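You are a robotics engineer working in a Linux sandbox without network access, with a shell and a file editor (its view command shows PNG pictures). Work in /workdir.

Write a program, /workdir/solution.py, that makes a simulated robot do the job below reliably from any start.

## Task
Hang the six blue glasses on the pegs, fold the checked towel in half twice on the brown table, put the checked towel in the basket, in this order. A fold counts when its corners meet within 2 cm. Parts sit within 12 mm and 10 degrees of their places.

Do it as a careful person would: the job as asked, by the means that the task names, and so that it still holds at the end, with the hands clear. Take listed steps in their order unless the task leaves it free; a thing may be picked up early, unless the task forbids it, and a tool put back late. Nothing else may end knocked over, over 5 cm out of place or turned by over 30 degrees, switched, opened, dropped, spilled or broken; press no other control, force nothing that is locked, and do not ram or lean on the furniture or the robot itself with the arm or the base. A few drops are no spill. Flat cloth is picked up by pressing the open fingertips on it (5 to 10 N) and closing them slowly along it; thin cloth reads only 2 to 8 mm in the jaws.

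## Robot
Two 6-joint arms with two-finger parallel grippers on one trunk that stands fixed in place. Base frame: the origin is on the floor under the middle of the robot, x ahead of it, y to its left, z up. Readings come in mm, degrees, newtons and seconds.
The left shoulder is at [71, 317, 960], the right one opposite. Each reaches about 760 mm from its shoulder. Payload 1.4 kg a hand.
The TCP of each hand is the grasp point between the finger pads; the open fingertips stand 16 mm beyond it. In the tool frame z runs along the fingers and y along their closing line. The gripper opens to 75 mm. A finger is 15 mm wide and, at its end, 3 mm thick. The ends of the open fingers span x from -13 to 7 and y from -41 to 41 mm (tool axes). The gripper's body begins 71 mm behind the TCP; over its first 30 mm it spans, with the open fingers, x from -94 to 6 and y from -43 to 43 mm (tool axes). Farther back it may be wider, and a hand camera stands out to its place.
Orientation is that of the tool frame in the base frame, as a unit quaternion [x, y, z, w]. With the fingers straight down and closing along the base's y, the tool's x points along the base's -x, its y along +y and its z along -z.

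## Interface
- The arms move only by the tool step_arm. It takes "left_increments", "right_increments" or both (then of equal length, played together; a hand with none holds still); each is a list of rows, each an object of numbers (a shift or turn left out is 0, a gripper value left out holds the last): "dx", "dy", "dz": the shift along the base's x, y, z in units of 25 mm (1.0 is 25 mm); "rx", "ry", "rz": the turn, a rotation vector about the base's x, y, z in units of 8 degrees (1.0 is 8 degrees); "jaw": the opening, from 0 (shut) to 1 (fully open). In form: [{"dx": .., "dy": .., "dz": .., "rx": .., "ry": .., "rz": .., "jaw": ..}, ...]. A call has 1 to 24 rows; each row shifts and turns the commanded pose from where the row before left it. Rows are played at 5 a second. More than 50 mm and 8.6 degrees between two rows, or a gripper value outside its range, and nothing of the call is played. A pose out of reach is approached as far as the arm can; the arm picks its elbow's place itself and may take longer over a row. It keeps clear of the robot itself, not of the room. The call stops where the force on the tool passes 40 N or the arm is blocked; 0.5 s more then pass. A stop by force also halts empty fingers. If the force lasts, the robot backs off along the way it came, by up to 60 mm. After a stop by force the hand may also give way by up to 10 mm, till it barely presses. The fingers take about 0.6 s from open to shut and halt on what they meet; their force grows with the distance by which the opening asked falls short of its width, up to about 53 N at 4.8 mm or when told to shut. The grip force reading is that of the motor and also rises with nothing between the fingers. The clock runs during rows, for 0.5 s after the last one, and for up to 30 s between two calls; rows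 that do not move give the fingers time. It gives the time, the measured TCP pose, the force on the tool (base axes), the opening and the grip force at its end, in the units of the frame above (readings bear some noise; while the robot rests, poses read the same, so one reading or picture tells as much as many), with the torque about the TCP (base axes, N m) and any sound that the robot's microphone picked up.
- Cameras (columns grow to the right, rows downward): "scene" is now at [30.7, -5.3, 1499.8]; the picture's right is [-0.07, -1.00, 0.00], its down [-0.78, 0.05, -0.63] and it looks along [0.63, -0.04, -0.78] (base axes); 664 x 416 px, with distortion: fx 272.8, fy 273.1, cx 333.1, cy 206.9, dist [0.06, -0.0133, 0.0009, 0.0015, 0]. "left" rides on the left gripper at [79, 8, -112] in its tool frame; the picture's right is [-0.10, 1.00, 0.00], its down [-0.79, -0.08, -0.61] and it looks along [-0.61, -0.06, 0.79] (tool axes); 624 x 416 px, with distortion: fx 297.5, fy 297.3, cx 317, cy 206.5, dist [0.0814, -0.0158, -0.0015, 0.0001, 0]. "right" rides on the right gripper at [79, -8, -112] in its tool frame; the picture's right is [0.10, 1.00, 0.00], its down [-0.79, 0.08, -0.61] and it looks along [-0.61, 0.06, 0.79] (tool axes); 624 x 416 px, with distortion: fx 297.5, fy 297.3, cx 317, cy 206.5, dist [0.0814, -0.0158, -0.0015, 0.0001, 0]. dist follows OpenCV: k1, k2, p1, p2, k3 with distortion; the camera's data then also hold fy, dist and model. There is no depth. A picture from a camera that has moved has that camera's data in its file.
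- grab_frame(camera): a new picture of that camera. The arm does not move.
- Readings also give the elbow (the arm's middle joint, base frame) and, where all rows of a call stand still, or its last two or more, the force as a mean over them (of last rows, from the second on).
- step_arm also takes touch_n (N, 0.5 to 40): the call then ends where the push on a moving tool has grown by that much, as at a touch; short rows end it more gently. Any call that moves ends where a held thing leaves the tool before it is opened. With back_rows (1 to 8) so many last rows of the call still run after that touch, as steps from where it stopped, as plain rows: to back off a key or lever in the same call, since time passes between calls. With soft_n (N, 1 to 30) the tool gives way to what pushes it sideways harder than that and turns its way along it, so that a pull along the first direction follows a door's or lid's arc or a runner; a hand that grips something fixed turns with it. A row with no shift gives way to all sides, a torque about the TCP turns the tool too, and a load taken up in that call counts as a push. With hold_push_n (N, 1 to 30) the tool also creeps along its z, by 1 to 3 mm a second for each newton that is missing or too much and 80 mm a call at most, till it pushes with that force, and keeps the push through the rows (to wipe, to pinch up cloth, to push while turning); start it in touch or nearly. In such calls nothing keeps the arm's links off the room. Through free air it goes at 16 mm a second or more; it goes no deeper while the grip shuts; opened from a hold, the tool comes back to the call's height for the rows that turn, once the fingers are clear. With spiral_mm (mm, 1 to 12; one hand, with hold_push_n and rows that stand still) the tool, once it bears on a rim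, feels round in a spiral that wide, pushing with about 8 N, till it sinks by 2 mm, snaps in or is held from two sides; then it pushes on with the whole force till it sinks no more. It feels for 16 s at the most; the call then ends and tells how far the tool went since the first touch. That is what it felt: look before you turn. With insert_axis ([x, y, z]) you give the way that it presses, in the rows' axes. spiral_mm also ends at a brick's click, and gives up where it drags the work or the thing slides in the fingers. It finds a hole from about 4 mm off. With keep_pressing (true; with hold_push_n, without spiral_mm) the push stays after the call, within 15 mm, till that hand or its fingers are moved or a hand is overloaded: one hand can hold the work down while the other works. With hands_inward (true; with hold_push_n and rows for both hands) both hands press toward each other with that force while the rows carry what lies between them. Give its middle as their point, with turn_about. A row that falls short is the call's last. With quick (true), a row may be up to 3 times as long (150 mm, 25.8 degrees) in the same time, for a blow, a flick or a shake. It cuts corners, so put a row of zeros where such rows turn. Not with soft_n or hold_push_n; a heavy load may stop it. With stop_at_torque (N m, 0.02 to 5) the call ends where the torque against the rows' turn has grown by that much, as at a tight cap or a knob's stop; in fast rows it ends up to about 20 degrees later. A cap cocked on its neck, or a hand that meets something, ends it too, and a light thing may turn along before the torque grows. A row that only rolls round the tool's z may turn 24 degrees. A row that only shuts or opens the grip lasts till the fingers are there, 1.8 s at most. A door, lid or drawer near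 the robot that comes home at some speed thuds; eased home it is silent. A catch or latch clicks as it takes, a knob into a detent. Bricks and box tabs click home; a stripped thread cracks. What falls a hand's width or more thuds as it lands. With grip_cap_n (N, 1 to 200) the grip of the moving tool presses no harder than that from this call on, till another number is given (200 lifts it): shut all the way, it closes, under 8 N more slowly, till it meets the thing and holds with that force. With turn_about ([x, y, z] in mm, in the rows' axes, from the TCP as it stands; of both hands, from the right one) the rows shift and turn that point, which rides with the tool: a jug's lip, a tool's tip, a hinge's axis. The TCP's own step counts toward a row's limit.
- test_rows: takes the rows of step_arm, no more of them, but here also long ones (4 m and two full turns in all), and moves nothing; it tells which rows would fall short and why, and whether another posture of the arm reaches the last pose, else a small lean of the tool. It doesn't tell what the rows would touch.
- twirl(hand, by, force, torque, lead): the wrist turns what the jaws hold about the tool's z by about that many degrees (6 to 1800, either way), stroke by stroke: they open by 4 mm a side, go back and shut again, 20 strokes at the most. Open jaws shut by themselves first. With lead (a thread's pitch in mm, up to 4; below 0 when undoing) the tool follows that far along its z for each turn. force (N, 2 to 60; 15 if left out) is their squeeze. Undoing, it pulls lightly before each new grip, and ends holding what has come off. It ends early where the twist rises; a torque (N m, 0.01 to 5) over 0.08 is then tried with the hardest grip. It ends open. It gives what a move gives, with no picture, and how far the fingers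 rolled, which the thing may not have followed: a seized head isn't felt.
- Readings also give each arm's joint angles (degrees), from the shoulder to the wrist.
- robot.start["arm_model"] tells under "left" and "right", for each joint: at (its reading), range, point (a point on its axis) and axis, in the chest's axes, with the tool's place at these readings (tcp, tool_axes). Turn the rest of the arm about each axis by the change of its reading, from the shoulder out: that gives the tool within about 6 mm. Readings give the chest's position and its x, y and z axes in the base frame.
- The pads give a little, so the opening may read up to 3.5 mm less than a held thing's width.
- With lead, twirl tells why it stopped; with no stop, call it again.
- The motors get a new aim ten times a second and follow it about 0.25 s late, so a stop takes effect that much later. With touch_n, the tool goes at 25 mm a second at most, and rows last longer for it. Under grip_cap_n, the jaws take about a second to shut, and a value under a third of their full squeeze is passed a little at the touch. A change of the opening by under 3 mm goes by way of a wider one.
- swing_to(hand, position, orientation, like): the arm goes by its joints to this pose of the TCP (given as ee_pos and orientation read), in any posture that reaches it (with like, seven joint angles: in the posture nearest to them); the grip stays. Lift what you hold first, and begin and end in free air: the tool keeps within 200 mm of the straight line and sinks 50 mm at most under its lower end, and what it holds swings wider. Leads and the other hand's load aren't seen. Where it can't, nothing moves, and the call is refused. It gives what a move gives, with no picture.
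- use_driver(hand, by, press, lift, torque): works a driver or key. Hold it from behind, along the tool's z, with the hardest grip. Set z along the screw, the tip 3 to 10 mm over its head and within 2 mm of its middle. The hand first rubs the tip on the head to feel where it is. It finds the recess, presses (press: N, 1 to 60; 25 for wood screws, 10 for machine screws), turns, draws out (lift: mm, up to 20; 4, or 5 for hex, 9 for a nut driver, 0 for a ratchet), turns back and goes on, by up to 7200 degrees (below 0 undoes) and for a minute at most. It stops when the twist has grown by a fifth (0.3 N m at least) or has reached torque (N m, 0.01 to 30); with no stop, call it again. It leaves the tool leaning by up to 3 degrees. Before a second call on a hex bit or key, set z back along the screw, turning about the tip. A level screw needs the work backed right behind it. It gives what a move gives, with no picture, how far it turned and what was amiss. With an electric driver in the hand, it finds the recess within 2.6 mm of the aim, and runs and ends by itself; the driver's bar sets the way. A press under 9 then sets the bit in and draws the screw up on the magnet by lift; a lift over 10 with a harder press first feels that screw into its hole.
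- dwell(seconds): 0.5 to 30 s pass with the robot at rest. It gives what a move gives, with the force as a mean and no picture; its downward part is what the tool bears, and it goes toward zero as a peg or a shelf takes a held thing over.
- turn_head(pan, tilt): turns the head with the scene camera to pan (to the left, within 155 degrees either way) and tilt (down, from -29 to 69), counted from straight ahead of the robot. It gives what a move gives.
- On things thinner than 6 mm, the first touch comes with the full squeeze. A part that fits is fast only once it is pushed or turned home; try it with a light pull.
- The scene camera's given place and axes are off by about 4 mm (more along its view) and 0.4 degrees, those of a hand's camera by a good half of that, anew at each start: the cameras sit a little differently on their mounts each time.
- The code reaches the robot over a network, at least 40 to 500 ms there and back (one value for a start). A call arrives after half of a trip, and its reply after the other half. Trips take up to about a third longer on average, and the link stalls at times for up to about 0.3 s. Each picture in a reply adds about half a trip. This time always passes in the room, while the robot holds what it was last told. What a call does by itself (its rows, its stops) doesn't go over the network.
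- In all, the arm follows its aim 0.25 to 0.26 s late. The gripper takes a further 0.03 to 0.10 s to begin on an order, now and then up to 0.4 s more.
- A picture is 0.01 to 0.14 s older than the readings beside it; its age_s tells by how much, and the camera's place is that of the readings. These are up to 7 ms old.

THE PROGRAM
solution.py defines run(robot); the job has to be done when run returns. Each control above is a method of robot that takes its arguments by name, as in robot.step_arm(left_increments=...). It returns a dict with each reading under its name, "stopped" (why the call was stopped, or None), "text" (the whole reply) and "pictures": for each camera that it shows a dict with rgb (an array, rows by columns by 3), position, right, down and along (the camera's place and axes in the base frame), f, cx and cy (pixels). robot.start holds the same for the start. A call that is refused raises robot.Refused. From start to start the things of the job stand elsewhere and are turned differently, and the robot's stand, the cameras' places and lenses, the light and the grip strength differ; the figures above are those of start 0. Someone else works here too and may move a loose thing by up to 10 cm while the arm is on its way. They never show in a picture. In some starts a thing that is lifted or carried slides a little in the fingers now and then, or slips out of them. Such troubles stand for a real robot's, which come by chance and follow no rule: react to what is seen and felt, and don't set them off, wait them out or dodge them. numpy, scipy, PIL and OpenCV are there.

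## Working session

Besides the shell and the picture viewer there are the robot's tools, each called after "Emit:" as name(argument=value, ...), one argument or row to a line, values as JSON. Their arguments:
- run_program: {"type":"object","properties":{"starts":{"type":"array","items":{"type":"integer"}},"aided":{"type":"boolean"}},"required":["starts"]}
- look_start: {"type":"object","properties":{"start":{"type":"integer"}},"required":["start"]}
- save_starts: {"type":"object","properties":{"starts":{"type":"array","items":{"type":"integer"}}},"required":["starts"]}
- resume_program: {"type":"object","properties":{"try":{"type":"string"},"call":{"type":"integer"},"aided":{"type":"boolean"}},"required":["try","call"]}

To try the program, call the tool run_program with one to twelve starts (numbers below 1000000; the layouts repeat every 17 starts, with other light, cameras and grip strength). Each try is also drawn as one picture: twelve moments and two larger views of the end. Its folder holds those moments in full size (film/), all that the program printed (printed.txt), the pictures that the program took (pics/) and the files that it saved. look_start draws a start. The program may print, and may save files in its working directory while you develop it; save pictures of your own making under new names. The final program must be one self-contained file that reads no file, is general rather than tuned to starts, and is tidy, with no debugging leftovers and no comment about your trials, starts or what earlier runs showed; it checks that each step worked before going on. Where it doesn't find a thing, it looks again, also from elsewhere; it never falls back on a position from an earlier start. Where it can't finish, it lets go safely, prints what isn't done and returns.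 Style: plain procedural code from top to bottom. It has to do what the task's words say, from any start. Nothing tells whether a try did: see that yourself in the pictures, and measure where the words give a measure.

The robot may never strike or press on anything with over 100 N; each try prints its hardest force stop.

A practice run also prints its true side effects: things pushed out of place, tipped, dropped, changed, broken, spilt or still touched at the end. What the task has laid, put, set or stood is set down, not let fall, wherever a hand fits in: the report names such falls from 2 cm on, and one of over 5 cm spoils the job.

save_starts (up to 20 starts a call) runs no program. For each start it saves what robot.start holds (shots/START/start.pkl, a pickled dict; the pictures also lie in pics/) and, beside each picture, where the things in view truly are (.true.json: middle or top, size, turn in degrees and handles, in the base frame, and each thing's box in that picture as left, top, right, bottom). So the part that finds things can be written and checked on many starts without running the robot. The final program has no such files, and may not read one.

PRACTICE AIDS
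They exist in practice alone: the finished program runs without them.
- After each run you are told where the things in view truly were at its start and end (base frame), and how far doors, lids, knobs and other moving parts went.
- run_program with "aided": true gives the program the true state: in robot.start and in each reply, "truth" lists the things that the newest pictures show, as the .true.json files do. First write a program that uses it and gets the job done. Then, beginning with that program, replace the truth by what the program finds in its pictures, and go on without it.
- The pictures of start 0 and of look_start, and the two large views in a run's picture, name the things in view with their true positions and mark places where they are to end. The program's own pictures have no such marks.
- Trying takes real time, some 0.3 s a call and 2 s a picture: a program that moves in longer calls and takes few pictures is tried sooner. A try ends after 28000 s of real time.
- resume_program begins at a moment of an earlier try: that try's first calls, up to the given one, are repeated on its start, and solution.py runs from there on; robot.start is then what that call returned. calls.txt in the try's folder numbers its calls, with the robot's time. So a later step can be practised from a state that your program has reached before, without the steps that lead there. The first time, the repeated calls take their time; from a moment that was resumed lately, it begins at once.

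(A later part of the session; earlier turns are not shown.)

View /workdir/dev/m1.png

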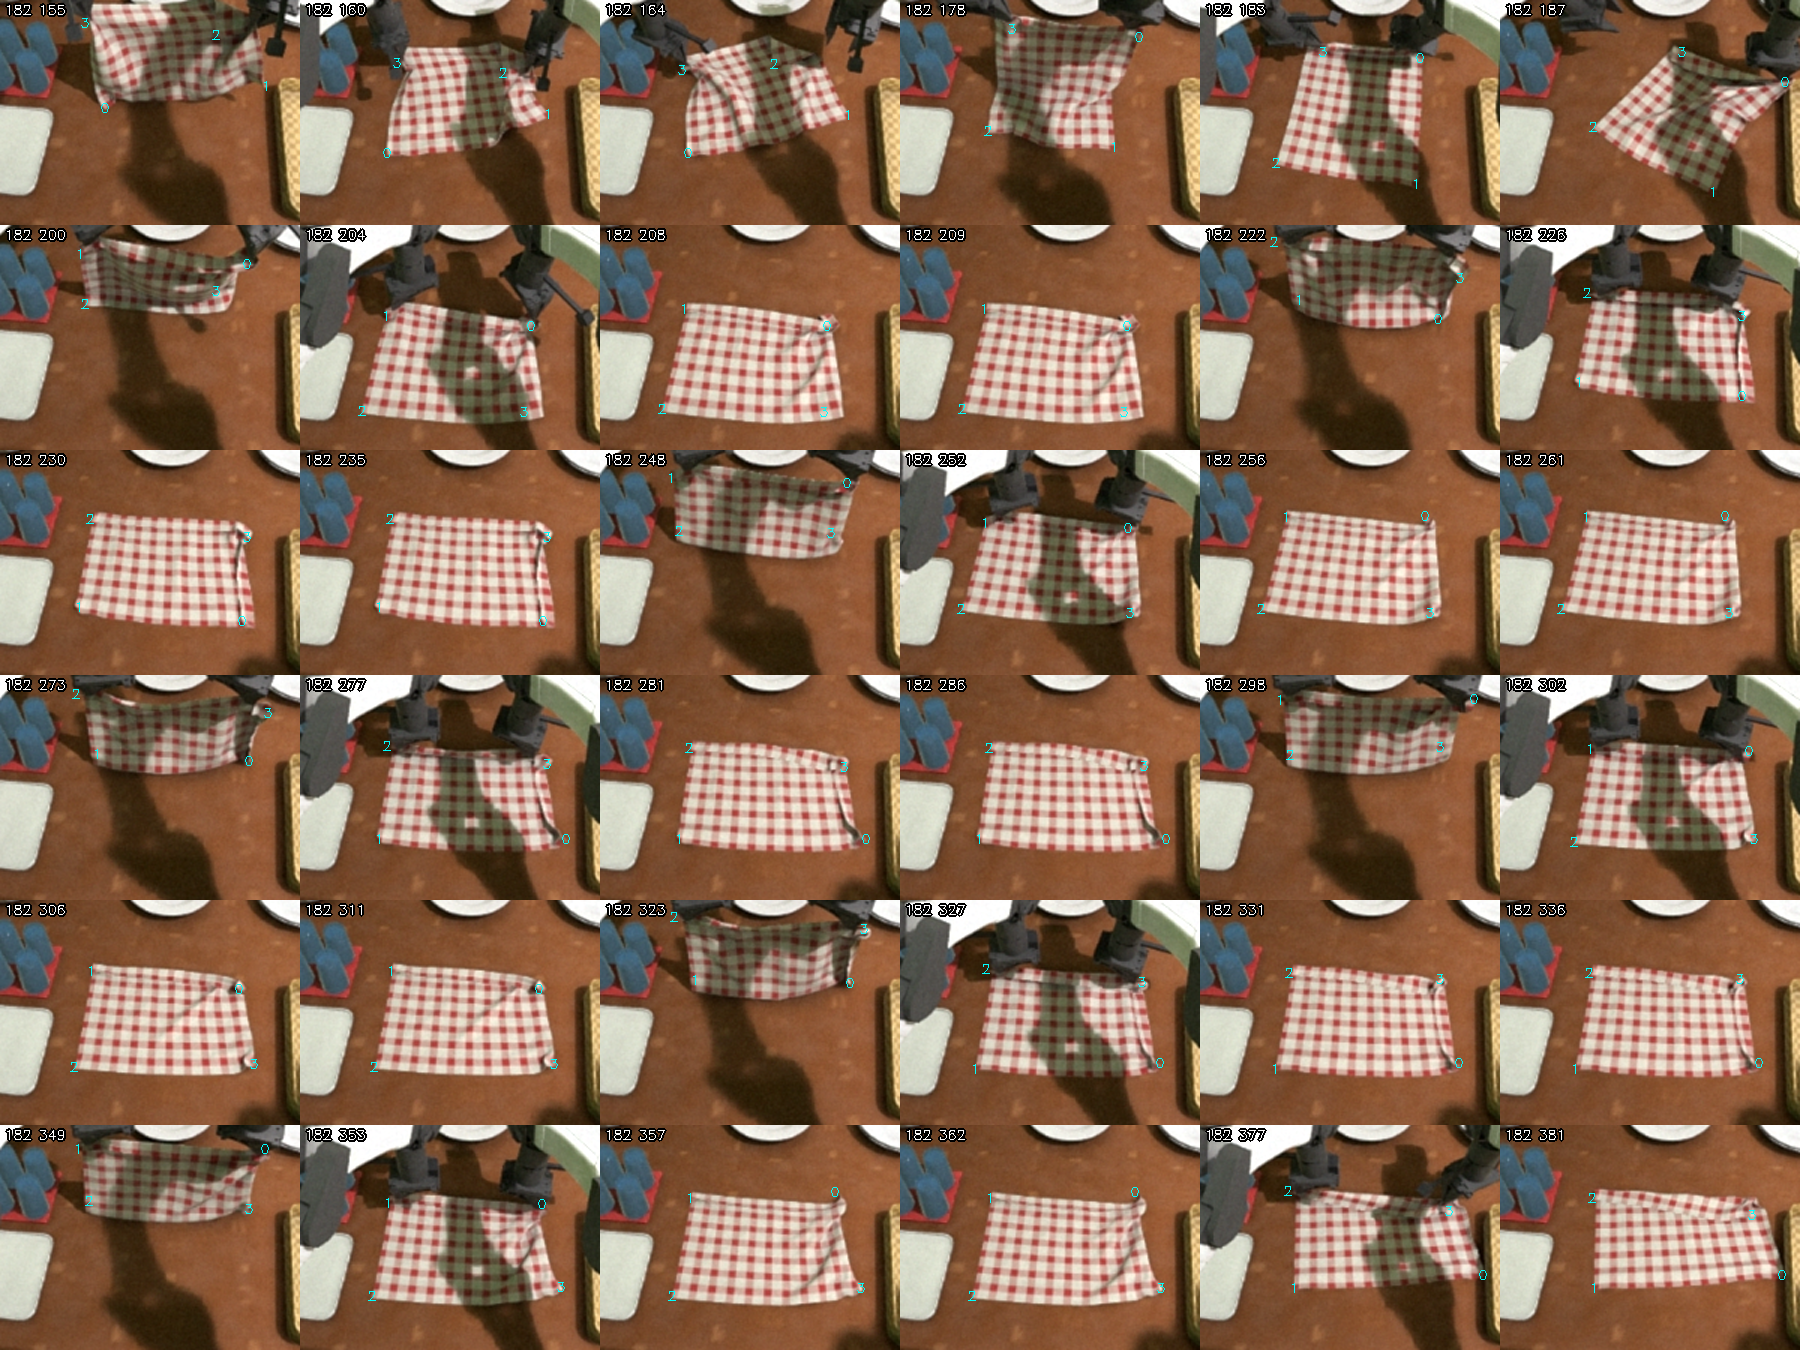

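```bash
cd /workdir/dev; cp -r parts parts_036; ls
```

```text
an1.py
an2.py
base.py
build.py
cl.py
col.py
col2.py
data1.pkl
e1.py
e10.py
e11.py
e12.py
e12full.py
e13.py
e14.py
e15.py
e16.py
e17.py
e17lib.py
e17run.py
e18.py
e18lib.py
e2.py
e3.py
e4.py
e4_.py
e5.py
e6.py
e7.py
e8.py
e9.py
e_lib.py
ed36.py
efull.py
f10.png
f3.png
f4.png
f5.png
fit1.pkl
fit1.py
fit2.py
fit3.py
fit4.py
fit5.py
flat162.pkl
gr.py
hem.pkl
last.py
lay.pkl
lg.sh
m1.png
m2.png
mk.sh
mkdata.py
mont.py
off.py
offl.py
old_p5.txt
ov.py
parts
parts_013
parts_014
parts_023
parts_025
parts_026
parts_034
parts_035
parts_036
pol.py
poses.pkl
reach.py
s26.sh
s35.sh
show.py
show2.py
show3.py
show4.py
show5.py
show6.py
show7.py
sil.py
simbot.py
sum.sh
t_bal.py
t_bas.py
t_c.py
t_cal.py
t_cal2.py
t_cal3.py
t_cl.py
t_crumple.py
t_d2.py
t_d3.py
t_d4.py
t_d5.py
t_d6.py
t_dry.py
t_e10.py
t_e7.py
t_e8.py
t_e9.py
t_ear.py
t_f.py
t_flap.py
t_g1.py
t_g174.py
t_g2.py
t_g3.py
t_gap.py
t_gl.py
t_hang.py
t_hem.py
t_hem2.py
t_inf.py
t_lane.py
t_lane2.py
t_lane3.py
t_lay.py
t_lay2.py
t_lay3.py
t_lim.py
t_m.py
t_miss.py
t_off0.py
t_off1.py
t_off2.py
t_off3.py
t_off4.py
t_off5.py
t_off6.py
t_pad.py
t_pat.py
t_play.py
t_play2.py
t_pol.py
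t_r.py
t_r1.py
t_reach.py
t_reg.py
t_s.py
t_sp.py
t_stat.py
t_top.py
t_tray.py
t_tuck.py
t_tuck2.py
t_tuck3.py
t_tw.py
t_two.py
t_v.py
t_w.py
t_x.py
t_x1.py
t_x2.py
t_y.py
t_z.py
```

```bash
cd /workdir/dev; ls parts; wc -l parts/*; cat build.py
```

```text
p1_arm.py
p2_cam.py
p3_glass.py
p4_towel_see.py
p5_towel_hold.py
p6_fold.py
p7_basket.py
p9_run.py
z_dbg.py
   361 parts/p1_arm.py
   308 parts/p2_cam.py
   339 parts/p3_glass.py
   215 parts/p4_towel_see.py
   528 parts/p5_towel_hold.py
   191 parts/p6_fold.py
    45 parts/p7_basket.py
    53 parts/p9_run.py
   124 parts/z_dbg.py
  2164 total
import sys,glob,re
def source(extra=None,final=False):
    files=sorted(glob.glob('/workdir/dev/parts/p*.py'))
    if extra: files=[f for f in files if 'p9' not in f]+[extra]
    s=''.join(open(f).read() for f in files)
    if final: return ''.join(l for l in s.splitlines(True) if '#DBG' not in l)
    if not re.search(r'^def run\(',s,re.M): s+='\ndef run(robot): pass\n'
    return s+open('/workdir/dev/parts/z_dbg.py').read()
if __name__=='__main__':
    a=sys.argv[1:] 
    s=source(final=True) if a==['final'] else source(a[0] if a else None)
    compile(s,'solution.py','exec'); open('/workdir/solution.py','w').write(s)
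```

```bash
cd /workdir/dev; cat parts/p6_fold.py parts/p7_basket.py parts/p9_run.py
```

```text
# ---------------------------------------------------------------- folding the towel

PATIENCE, GIVE_UP = 1400.0, 2300.0      # seconds after which the checks are eased, and after which nothing new is begun
TOP_PLY = 136.0                         # how far from the near hem the first fold is taken
HALVES = np.array([136.0, 186.0])       # breadth and length of an evenly folded towel
INSET, OUTSIDE = 45.0, 9.0              # where a finger comes down to gather an end: how far along it, and how far off it


def lenience():
    return np.interp(bot.now["clock"], (PATIENCE, GIVE_UP), (1, 2))


def framed_ends(length, breadth, least_area):
    """About where the ends of the towel are. It has to lie square before the robot, with about this size."""
    frame = frame_of(see_towel())
    dbg("frame", frame.long, frame.short, "area", frame.area, "filled", frame.filled, heading(frame.across))  #DBG
    if abs(frame.long - length) > 34 or frame.short > breadth + 50 or frame.area < least_area or frame.across[0] < 0.85:
        raise Miss("the towel does not lie as it should")
    return {hand: SimpleNamespace(corner=frame.middle + (side * frame.along * frame.long - frame.across * frame.short) / 2,
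                                  out=frame.across, inward=-side * frame.along) for hand, side in SIDES.items()}


def viewing_pose(hand, end):
    """The pose from which a hand's camera sees a corner from close by."""
    p = at(on_end(end, 12, 8), TABLE + 200)
    for _ in range(3):
        pose = leaned(hand, p, tool(heading(end.out), 0))
        camera, along = pose[0] + pose[1] @ CAMERA, pose[1][:, 2]
        p = p + at(on_end(end, -66, 8), TABLE) - camera - along * (TABLE - camera[2]) / along[2]
    return pose


def look_at_ends(ends):
    """The ends of the towel as the hands' own cameras see them."""
    move_through({hand: viewing_pose(hand, end) for hand, end in ends.items()},
                 step=44, rest=2, jaws={hand: FULL_JAW for hand in ends})
    ends = {hand: end_near(towel_map(look(hand), on_end(end, 60, 60), 200, 1.0, THICK[bot.folds]), end)
            for hand, end in ends.items()}
    dbg("ENDS", {hand: round(float(end.ear), 1) for hand, end in ends.items()}, dbg_corners(ends))  #DBG
    return ends


def look_at_end(hand, end):
    return look_at_ends({hand: end})[hand]


def flat_ends(breadth, least_area, slack):
    """The ends of the open or doubled towel, whose near edge has to lie flat from corner to corner within slack."""
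    ends = look_at_ends(framed_ends(LONG + 2, breadth, least_area))
    lack = LONG - dist(*(end.corner for end in ends.values()))
    dbg("FLAT lack", lack)  #DBG
    if max(abs(lack), *(end.ear for end in ends.values())) > slack * lenience():
        raise Miss("the towel does not lie flat")
    return ends


def fold_lengthwise(ends):
    """Lift the open towel near the middles of its ends, and lay it down doubled with the near half on top."""
    dbg_top()  #DBG
    bot.margins = {hand: end.margins for hand, end in ends.items()}
    points = {hand: on_end(end, TOP_PLY, HEM_DEPTH) for hand, end in ends.items()}
    poses = poses_at(points, {hand: end.out for hand, end in ends.items()}, OPENING, 30)
    come_over(poses, OPENING)
    pinch(poses)
    span, drop = max(dist(*points.values()), LONG - 2 * HEM_DEPTH) - 4, SHORT - TOP_PLY - OPENING / 2
    axes = {hand: turn([0, 0, bot.site.yaw - heading(end.out)]) @ poses[hand][1] for hand, end in ends.items()}

    def carry(*places, **options):
        move_through(*[abreast(out, height, span, axes) for out, height in places], **options)
        check_hold(HANDS)

    move_through(lifted(aims(HANDS), 50), abreast(SHORT / 2, drop + 40, span, axes), step=20, rest=1)
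    carry((170, drop + 10), (130, 0.5 * drop), (10, 0.5 * drop), (-10, drop + 25), (-30, drop + 10), step=20, rest=2)
    carry((70, 0.58 * drop), (150, 32), (170, 12), step=14, rest=2)
    let_go(HANDS, 30)
    bot.folds, bot.set_back = 1, 12


def top_corner(end, margins):
    """Where on an end the corner of the top ply lies, whose stripes have these margins."""
    expected = np.array([11, 6])
    return expected + wrap(end.margins - margins - expected, CHECK)


def ply_gap(hand, end):
    """The way from the top ply's corner to that of the lower one, which stands out under it."""
    top = top_corner(end, bot.margins[hand])
    low = edge_level(end.line[:, ::-1], 0, max(top[0] - 9, 3), top[0] - 4) if top[0] > 11 else 0
    dbg_ply(hand, end, top, low)  #DBG
    return -top[0] * end.out + 0.6 * (low - top[1]) * end.inward


def true_up(ends):
    """Slide the top ply of the doubled towel till its corners lie on the lower ones. Gives the ends."""
    for tries, near_enough in enumerate((11, 13, 17 * lenience())):
        gaps = {hand: ply_gap(hand, end) for hand, end in ends.items()}
        gaps = {hand: gap for hand, gap in gaps.items() if np.linalg.norm(gap) > near_enough}
        if not gaps:
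            return ends
        if tries < 2:
            rub({hand: on_end(ends[hand], *top_corner(ends[hand], bot.margins[hand]) + (20, 22)) for hand in gaps},
                {hand: 1.3 * gap for hand, gap in gaps.items()})
            ends = look_at_ends(ends)
    raise Miss("the corners of the first fold do not meet")


def scoop(hand, end, opening, thick):
    """Take all plies of an end: one finger pins them, the other gathers them up from outside.

    The hand rolls as it closes, so that the outer finger stays on the table, lower than the other by thick.
    Gives the tool's axes, and how much of the end stands up between the fingers."""
    point = on_end(end, INSET, opening / 2 - OUTSIDE)
    R = poses_at({hand: point}, {hand: end.inward}, opening, 30)[hand][1]
    dbg("scoop", hand, "az", heading(R[:, 1]) - 90, "tilt", np.degrees(np.arccos(min(1, -R[2, 2]))), "thick", thick); dbg_sub("before", end)  #DBG
    inward = unit(R[:2, 1]) * np.sign(R[:2, 1] @ end.inward)
    gaps = np.r_[np.linspace(opening, 0, 10), 0]
    poses = [finger_pose(point + inward * 0.62 * (opening - gap), TABLE,
                         turn(np.cross(at(inward, 0), UP) * np.degrees(thick / max(gap, 22))) @ R) for gap in gaps]
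    come_over({hand: poses[0]}, opening)
    bear_down({hand: poses[0]}, 9.0)
    follow({hand: poses[1:]}, push={hand: -UP * 9.0}, jaws={hand: gaps[1:]})
    lift_off([hand])
    dbg_sub("scooped", end)  #DBG
    return R, opening - OUTSIDE


def smooth_down(hand, end, floor, R):
    """Rise off an end that was let go of, stroke its corner down flat and pat it."""
    stroke = [carried(hand, on_end(end, out, inward), floor + height, R)
              for out, inward, height in ((28, 66, 62), (28, 62, 20), (20, 32, 14), (16, 15, 9))]
    go(hand, *[raised(bot.arm[hand].aim, by) for by in (25, 48)], step=18)
    dbg_sub("released", end)  #DBG
    if min(finger_room(pose, 0) for pose in stroke) > 0:
        go(hand, stroke[0], step=25, jaw=0, rest=2)
        go(hand, *stroke[1:], step=10)
        follow({hand: stroke[-1:] * 3}, push={hand: -UP * RUB})
    else: dbg("NO SMOOTH")  #DBG
    withdraw([hand])
    dbg_sub("smoothed", end)  #DBG


def sweep_down(hand, point, outward, R):
    """Let go of an end that stands up between the fingers, and sweep it over."""
    go(hand, carried(hand, point, 29, R), step=15, rest=2)
    settle([hand], within=3, tries=1)
    go(hand, carried(hand, point, 15, R), step=6, rest=1)
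    check_hold([hand])
    set_jaws({hand: 22})
    sweep = next((by for by in (50, 42, 34) if finger_room(carried(hand, point + outward * by, 15, R), 22) > 2), 26)
    go(hand, carried(hand, point + outward * sweep, 15, R), step=7, rest=1)


def fold_across(ends):
    """Take the left end of the doubled towel, draw the towel clear of the basket, and lay that end on the right one.

    Gives the right end as it lay before."""
    park(["right"])
    source, target = ends["left"], ends["right"]
    R, flap = scoop("left", source, OPENING, 2.4)
    start = on_end(source, INSET, flap)
    gap = np.linalg.norm(rim(bot.basket, BASKET, 0)[:, :2] - on_end(target, INSET, 0), axis=1).min()
    pull = np.clip(max(68 - gap, -150 - target.corner[1]), 20, 130)
    while pull > 20 and finger_room(carried("left", start - source.inward * pull, 26, R), 0) < 8:
        pull -= 10
    start = start - source.inward * pull
    dbg("pull", pull, "gap", gap)  #DBG
    go("left", carried("left", start, 26, R), step=12, rest=2)
    check_hold(["left"])
    target.corner = target.corner + target.inward * pull
    target = look_at_end("right", target)
    park(["right"])
    R = turn([0, 0, heading(target.out) - heading(source.out)]) @ R
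    goal = on_end(target, INSET - 3, flap + 12)
    goal = on_end(target, INSET - 3, flap + dbg_pick("goal", 8, 16))  #DBG
    dbg_sub("pulled", target)  #DBG
    go("left", *[carried("left", start + (goal - start) * share, height, R)
                 for share, height in ((0.22, 75), (0.5, 125), (0.85, 78))], step=15)
    sweep_down("left", goal, -target.inward, R)
    smooth_down("left", target, 0, R)
    bot.folds = 2
    return target


def look_at_folded():
    """The open end of the twice folded towel, and about how far apart its corners lie."""
    end = look_at_end("right", framed_ends(LONG / 2 + 12, HALVES[0], 0.2)["right"])
    top = top_corner(end, bot.margins["left"] * (-1, 1) + (SHORT, 0))
    dbg_pad(end, top)  #DBG
    return end, max(np.linalg.norm(top), 1.4 * end.ear)


# ---------------------------------------------------------------- putting the towel in the basket

FLOOR = 4.0                     # of the basket, above the table


def set_down(end, flap, floor, R):
    """Press the held end down where it is to lie, open the fingers outward and smooth it."""
    pose = carried("right", on_end(end, INSET, flap), floor + 8, R)
    go("right", raised(pose, 12), pose, step=8)
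    check_hold(["right"])
    follow({"right": [pose] * 2}, push={"right": -UP * 4})
    slide({"right": -end.inward * 22}, 4, 48, rows=7)
    smooth_down("right", end, floor, R)


def put_in_basket(end):
    """Take the folded towel by its open end, draw it over the basket's rim and lay it down inside."""
    thick = 6.0
    end, thick = dbg_trials(end)  #DBG
    R, flap = scoop("right", end, 56.0, thick)
    start, tail = on_end(end, INSET, flap), LONG / 2 - flap
    go("right", carried("right", start - end.inward * 30, 80, R), step=14, rest=1)
    dbg_sub("lifted", end)  #DBG
    check_hold(["right"])
    bot.basket = find_basket(look("scene"))
    way, out = toward(bot.basket[2] - 90), toward(bot.basket[2])
    R = turn([0, 0, heading(out) - heading(end.out)]) @ R
    wall = bot.basket[:2] - way * (BASKET[1] - 4)
    wall = wall + out * np.clip((start - wall) @ out, -55, 10)
    go("right", *[carried("right", wall + way * along, height, R)
                  for along, height in ((0, 80), (90, 72), (tail + 45, 50))], step=14)
    dbg_sub("over", end)  #DBG
    set_down(SimpleNamespace(corner=wall + way * (LONG / 2 + 30) - out * INSET, out=out, inward=-way), flap, FLOOR, R)
    dbg_sub("BASKET", end)  #DBG


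def look_in_basket():
    """About how far apart the corners of the towel lie, which has to be within the basket."""
    frame = frame_of(see_towel())
    dbg("BASKET frame", frame.long, frame.short, "area", frame.area, "filled", frame.filled, in_box(frame.corners, bot.basket, BASKET, 5))  #DBG
    if not in_box(frame.corners, bot.basket, BASKET, 5):
        raise Miss("the towel is not in the basket")
    return look_at_folded()[1]


# ---------------------------------------------------------------- the job

def fold_and_stow():
    """Spread the towel, fold it twice and lay it in the basket; where a check fails, begin with spreading again."""
    bot.folds, bot.set_back, bot.basket, bot.dice = 0, 0, None, np.random.default_rng(0)
    bot.dice = np.random.default_rng(int(abs(bot.arm["left"].errors.sum()) * 1e6))  #DBG
    make_room()
    failed_lifts = 0
    while bot.now["clock"] < GIVE_UP:
        if dbg_late(): raise Trouble("late")  #DBG
        try:
            failed_lifts += 1
            spread(see_towel(), skip=(failed_lifts - 1) // 2)
            failed_lifts = 0
            fold_lengthwise(flat_ends(SHORT, 0.68, 14))
            if dbg_late(1): raise Trouble("late")  #DBG
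            below = fold_across(true_up(flat_ends(HALVES[0], 0.4, 13)))
            end, stagger = look_at_folded()
            dbg("OVERHANG", (below.corner - end.corner) @ np.c_[below.out, below.inward])  #DBG
            if true_corners() is not None: stagger = 0 if dbg_spread() < 50 else 99  #DBG
            if stagger > 18 * lenience():
                raise Miss("the corners of the second fold do not meet")
            put_in_basket(end)
            stagger = look_in_basket()
            dbg("DONE", bot.now["clock"], stagger)  #DBG
            if true_corners() is not None: continue  #DBG
            if stagger < 20 * lenience():
                return
        except Miss as miss:
            dbg("MISS", miss)  #DBG
            recover()
        except Exception: dbg_crash(); recover()  #DBG
    raise Trouble("the towel does not lie neatly folded in the basket")


def run(robot):
    connect(robot)
    left_to_do = ["hanging the glasses", "folding the towel and putting it in the basket"]
    try:
        survey()
        hang_glasses()
        left_to_do.pop(0)
        park()
        dbg_mark("glasses")  #DBG
        fold_and_stow()
        park()
    except (Trouble, Miss, robot.Refused) as trouble:
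        with suppress(Miss, robot.Refused):
            park()
        dbg("TROUBLE", repr(trouble))  #DBG
        print(f"Not done: {'; '.join(left_to_do)} ({trouble}).")
```

```bash
cd /workdir/dev; cat parts/p4_towel_see.py
```

```text
# ---------------------------------------------------------------- seeing the towel and what stands round it

LONG, SHORT = 376.0, 275.0                                  # the open towel
CHECK = 35.5                                                # the period of its pattern
BASKET, TRAY = (140.0, 130.0, 50.0), (90.0, 130.0, 10.0)    # half length, half width, height


def rim(place, size, z):
    """Points round a box that stands at (x, y, turn), at the height z."""
    steps = np.linspace(-1, 1, 21)
    ring = [(a, b, 0) for a in steps for b in steps if max(abs(a), abs(b)) == 1]
    return at(place, z) + (np.array(ring) * size) @ turn([0, 0, place[2]]).T


def box(place, size):
    return np.vstack([rim(place, size, TABLE), rim(place, size, TABLE + size[2])])


def find_box(view, layer, size, around, half):
    """The place (x, y, turn) of the box that shows in a layer, and its share of agreement."""
    layer = (layer * ~robot_mask(view)).astype(np.float32)
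    grid = plan_grid(around, half, 5.0)
    cover = cv2.blur(from_above(view, layer, grid, TABLE + size[2] / 2), (int(size[1] / 2.8), int(size[0] / 2.8)))
    xy = grid[np.unravel_index(cover.argmax(), cover.shape)]
    fits = [fit(view, layer, lambda x: [box(x, size)], np.r_[xy, angle], (25, 25, 15)) for angle in (0, 30, -30)]
    return max(fits, key=lambda found: layer[paint(view, [box(found[0], size)]) > 0].sum())


def find_basket(view):
    u, v, light = view["u"], view["v"], view["light"][..., 1]
    straw = np.clip(np.minimum.reduce([0.28 - u, -0.24 - v, u - v - 0.34]) / 0.06, -1, 1)
    straw = np.where(light > 0.5, straw, np.minimum(straw, 0))
    straw[grown(shrunk(v > -0.15, 1), 2) & (straw < 0)] = -0.15
    place, share = find_box(view, straw, BASKET, (480, -300), 330)
    dbg("basket", place, share)  #DBG
    if share < 0.4 and bot.basket is None:
        raise Miss("the basket is not to be seen")
    return place if share >= 0.4 else bot.basket


def find_tray(view):
    u, v = view["u"], view["v"]
    white = np.clip(np.minimum(0.2 - u, 0.5 - (u - v)) / 0.08, -1, 1)
    white[grown((u > 0.2) & (u + v > 0.2), 4)] = -0.15
    white[paint(view, [solid(foot, GLASS) for foot in pegs(bot.stands[-1])]) > 0] = 0
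    place, share = find_box(view, white, TRAY, bot.tray[:2], 190)
    dbg("tray", place, share)  #DBG
    return place if share > 0.6 and place[0] > bot.edge + 30 else bot.tray


def find_edge(view):
    """The x of the table's near edge."""
    grid = plan_grid((500, 50), 450, 3.0)[:, 50:250]
    known = from_above(view, robot_mask(view), grid, outside=1.0) < 0.01
    lit = (np.hypot(view["u"] - 0.4, view["v"] + 0.44) < 0.12) & (view["light"][..., 0] > 0.72)
    share = ((from_above(view, lit, grid) > 0.5) & known).sum(1) / np.maximum(known.sum(1), 40)
    return grid[np.argmax(ndi.minimum_filter1d(share, 15, origin=-7) > 0.2), 0, 0]


def choose_site(view):
    """The roomiest place for the open towel: the middle of its near hem, its heading and the gaps beside it."""
    bot.tray, bot.basket = find_tray(view), find_basket(view)
    beside = np.vstack([rim(bot.tray, TRAY, 0), stand_solids(bot.stands[-1])[0]]), rim(bot.basket, BASKET, 0)
    sites, near = [], max(bot.edge + 36, 308)
    for y, yaw in itertools.product(range(-150, 250, 4), range(-8, 9, 2)):
        hem, axes = np.array([near + LONG / 2 * abs(toward(yaw)[1]), y]), np.c_[toward(yaw), toward(yaw + 90)]
        gaps = [(np.abs((points[:, :2] - hem) @ axes - (SHORT / 2, 0)) - (SHORT / 2, LONG / 2)).max(axis=1).min()
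                for points in beside]
        gap = min(gaps[0] - 12, gaps[1])
        sites.append((min(gap, 18) + min(gap, 50) / 5 - 1.2 * abs(yaw) - abs(y) / 20, hem, yaw, gaps))
    _, hem, yaw, gaps = max(sites, key=lambda site: site[0])
    bot.site = SimpleNamespace(hem=hem, yaw=yaw, out=toward(yaw), left=toward(yaw + 90), gaps=gaps)
    dbg("site", bot.edge, hem, yaw, np.array(gaps))  #DBG


def on_site(out, left=0.0):
    return bot.site.hem + bot.site.out * out + bot.site.left * left


def towel_map(view, centre, half, cell, thick=0, z=TABLE + 2):
    """A towel this thick, seen from above: its mask, its pattern and the cells where it cannot be told."""
    grid = plan_grid(centre, half, cell)

    def mapped(layer, level=z, outside=0.0):
        return from_above(view, layer, grid, level, outside)

    def closed(mask, radius):
        return shrunk(grown(mask, radius / cell), radius / cell)

    u, v, light = view["u"], view["v"], view["light"][..., 1]
    other = (v - u > 0.25) & (v > 0.05)
    yellow = u - v - np.interp(light, (0.8, 1.05), (0.58, 0.36))
    cloth = np.where(other, -0.3, np.clip(np.maximum.reduce([(v + 0.22) * 2, -yellow, u - 0.6]), -0.3, 0.3))
    stand = stand_solids(bot.stands[-1]) + [solid(foot, GLASS) for foot in pegs(bot.stands[-1])]
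    hidden, robot = grown(mapped(paint(view, stand)) > 0.5, 7 / cell) | (grid[..., 0] < bot.edge + 2), robot_mask(view)
    for level in {z, z + thick}:
        hidden |= mapped(robot, level, 1.0) > 0.01
    cloth = (mapped(cloth) > 0) & (mapped(cloth, z + thick) > 0) & ~hidden
    red = (mapped((u > 0.24) & ((v > -0.19) | (u > 0.55)) & (u + v > 0.1)) > 0.5) & ~hidden
    pale = (mapped((u < 0.12) & (yellow < -0.06) & ~other) > 0.5) & ~hidden
    red &= ~grown(shrunk(red, 24 / cell), 32 / cell) & grown(pale, 16 / cell)
    pink = (mapped((u > 0.1) & (u + v > 0.1)) > 0.5) & cloth
    cloth &= ~grown(mapped(paint(view, [box(bot.tray, TRAY)])) > 0.5, 10 / cell) | closed(pink, 16)
    cloth = closed(cloth & grown(red, 48 / cell), 3)
    cloth = grown(shrunk(ndi.binary_fill_holes(cloth), 2 / cell), 2 / cell)
    return SimpleNamespace(grid=grid, cell=cell, mask=biggest(cloth, red), unknown=hidden,
                           dye=mapped(u, z + thick / 2))


def outline(towel):
    """The towel's outline in steps of 1 mm, and where it is truly seen."""
    contours = cv2.findContours(towel.mask.astype(np.uint8), cv2.RETR_EXTERNAL, cv2.CHAIN_APPROX_NONE)[0]
    if not contours or len(contours[0]) * towel.cell < 80:
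        return np.zeros((0, 2)), np.zeros(0, bool)
    cells = contours[0][:, 0, ::-1]
    doubtful = grown(np.pad(towel.unknown[1:-1, 1:-1], 1, constant_values=True), 4 / towel.cell)
    line = ndi.gaussian_filter1d(map_point(towel.grid, cells), 1.5 / towel.cell, axis=0, mode="wrap")
    along = np.r_[0, np.cumsum(np.linalg.norm(np.diff(line, axis=0), axis=1))]
    steps = np.arange(along[-1])
    return (np.array([np.interp(steps, along, column) for column in line.T]).T,
            np.interp(steps, along, doubtful[tuple(cells.T)]) == 0)


def fit_line(points):
    """A point and the direction of the line through points, and how far they stray from it."""
    middle = points.mean(0)
    _, spread, axes = np.linalg.svd(points - middle, full_matrices=False)
    return middle, axes[0] * np.sign(axes[0] @ (points[-1] - points[0])), spread[1] / len(points) ** 0.5


def tips(towel, span=40):
    """The pointed places of the towel's outline."""
    line, seen = outline(towel)
    if len(line) < 3 * span:
        return []
    before, after = np.roll(line, span // 2, 0) - line, np.roll(line, -span // 2, 0) - line
    turning = np.sign(cv2.contourArea(line.astype(np.float32), True))
    opening = (turning * (np.arctan2(*before.T[::-1]) - np.arctan2(*after.T[::-1]))) % (2 * np.pi)
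    found = []
    for i in np.flatnonzero((opening == ndi.minimum_filter1d(opening, span, mode="wrap")) & (opening < 2.6)):
        if not seen.take(range(i - span * 3 // 4, i + span * 3 // 4), mode="wrap").all():
            continue
        (a, da, stray_a), (b, db, stray_b) = (
            fit_line(line.take(i + way * np.arange(7, span), 0, mode="wrap")) for way in (-1, 1))
        angle = np.degrees(np.arccos(np.clip(da @ db, -1, 1)))
        tip = SimpleNamespace(at=line[i], inward=unit(unit(a - line[i]) + unit(b - line[i])), angle=angle,
                              edges=(da, db), stray=max(stray_a, stray_b), blunt=20.0)
        if 25 < angle < 150:
            meeting = a + da * np.linalg.solve(np.c_[da, -db], b - a)[0]
            tip.blunt = dist(meeting, line[i])
            if tip.blunt < 8:
                tip.at = meeting
        found.append(tip)
    return found


def on_map(towel, layer, points):
    return ndi.map_coordinates(layer, np.moveaxis((points - towel.grid[0, 0]) / towel.cell, -1, 0), order=1, mode="nearest")


def frame_of(towel):
    """The least rectangle round the towel, and the share of the open towel's area that it covers."""
    cells = np.argwhere(towel.mask).astype(np.float32)
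    if len(cells) * towel.cell ** 2 < 3000:
        raise Miss("the towel is not to be seen")
    corners = map_point(towel.grid, cv2.boxPoints(cv2.minAreaRect(cells)))
    short, long = sorted((corners[1] - corners[0], corners[2] - corners[1]), key=np.linalg.norm)
    frame = SimpleNamespace(middle=corners.mean(0), long=np.linalg.norm(long), short=np.linalg.norm(short),
                            along=unit(long) * (1 if long[1] > 0 else -1), corners=corners,
                            area=len(cells) * towel.cell ** 2 / (LONG * SHORT))
    frame.across = np.array([frame.along[1], -frame.along[0]])
    frame.filled = frame.area * LONG * SHORT / (frame.long * frame.short)
    return frame


def on_end(end, out, inward):
    return end.corner + end.out * out + end.inward * inward


def stripes(towel, middle, across):
    """The red stripes round middle that cross about this direction: their normal, and a point on one."""
    away = towel.grid[::2, ::2] - middle
    weight = np.exp(-(away ** 2).sum(2) / (2 * 26 ** 2)) * shrunk(towel.mask, 7 / towel.cell)[::2, ::2]
    used = weight > 0.03
    if used.sum() < 200:
        raise Miss("the towel is not where it was")
    dye, weight = towel.dye[::2, ::2][used], weight[used]
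    normals = toward(heading(across) + np.arange(-16, 16.1, 0.5)).T
    waves = (dye - np.average(dye, weights=weight)) * weight @ np.exp(2j * np.pi * away[used] @ normals.T / CHECK)
    best = np.abs(waves).argmax()
    return normals[best], middle + normals[best] * np.angle(waves[best]) * CHECK / (2 * np.pi)


def edge_level(points, level, first, last):
    """The first coordinate of the edge that runs near this level, where the second is from first to last."""
    on_edge = points[(np.abs(points[:, 0] - level) < 32) & (points[:, 1] > first) & (points[:, 1] < last), 0]
    if len(on_edge) < 0.4 * (last - first):
        raise Miss("an edge of the towel is not to be seen")
    return np.median(on_edge)


def end_near(towel, guess):
    """An end of the towel: its near corner, the ways from there out along the end and inward along the near edge.

    Also its outline in these two directions, how far the stripes lie inside it and how much of the corner is missing."""
    normals, marks = zip(*[stripes(towel, on_end(guess, 52, 58), way) for way in (guess.out, guess.inward)])
    normals, (line, seen) = np.array(normals).T, outline(towel)
    ways, corner = np.linalg.inv(normals), guess.corner
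    for first, last in ((40, 110), (22, 70)):
        points = (line[seen] - corner) @ normals
        corner = corner + np.array([edge_level(points[:, ::way], 0, first, last) for way in (1, -1)]) @ ways
    return SimpleNamespace(corner=corner, out=unit(ways[0]), inward=unit(ways[1]), line=(line[seen] - corner) @ normals,
                           margins=np.diag((marks - corner) @ normals), ear=np.linalg.norm(line - corner, axis=1).min())
```

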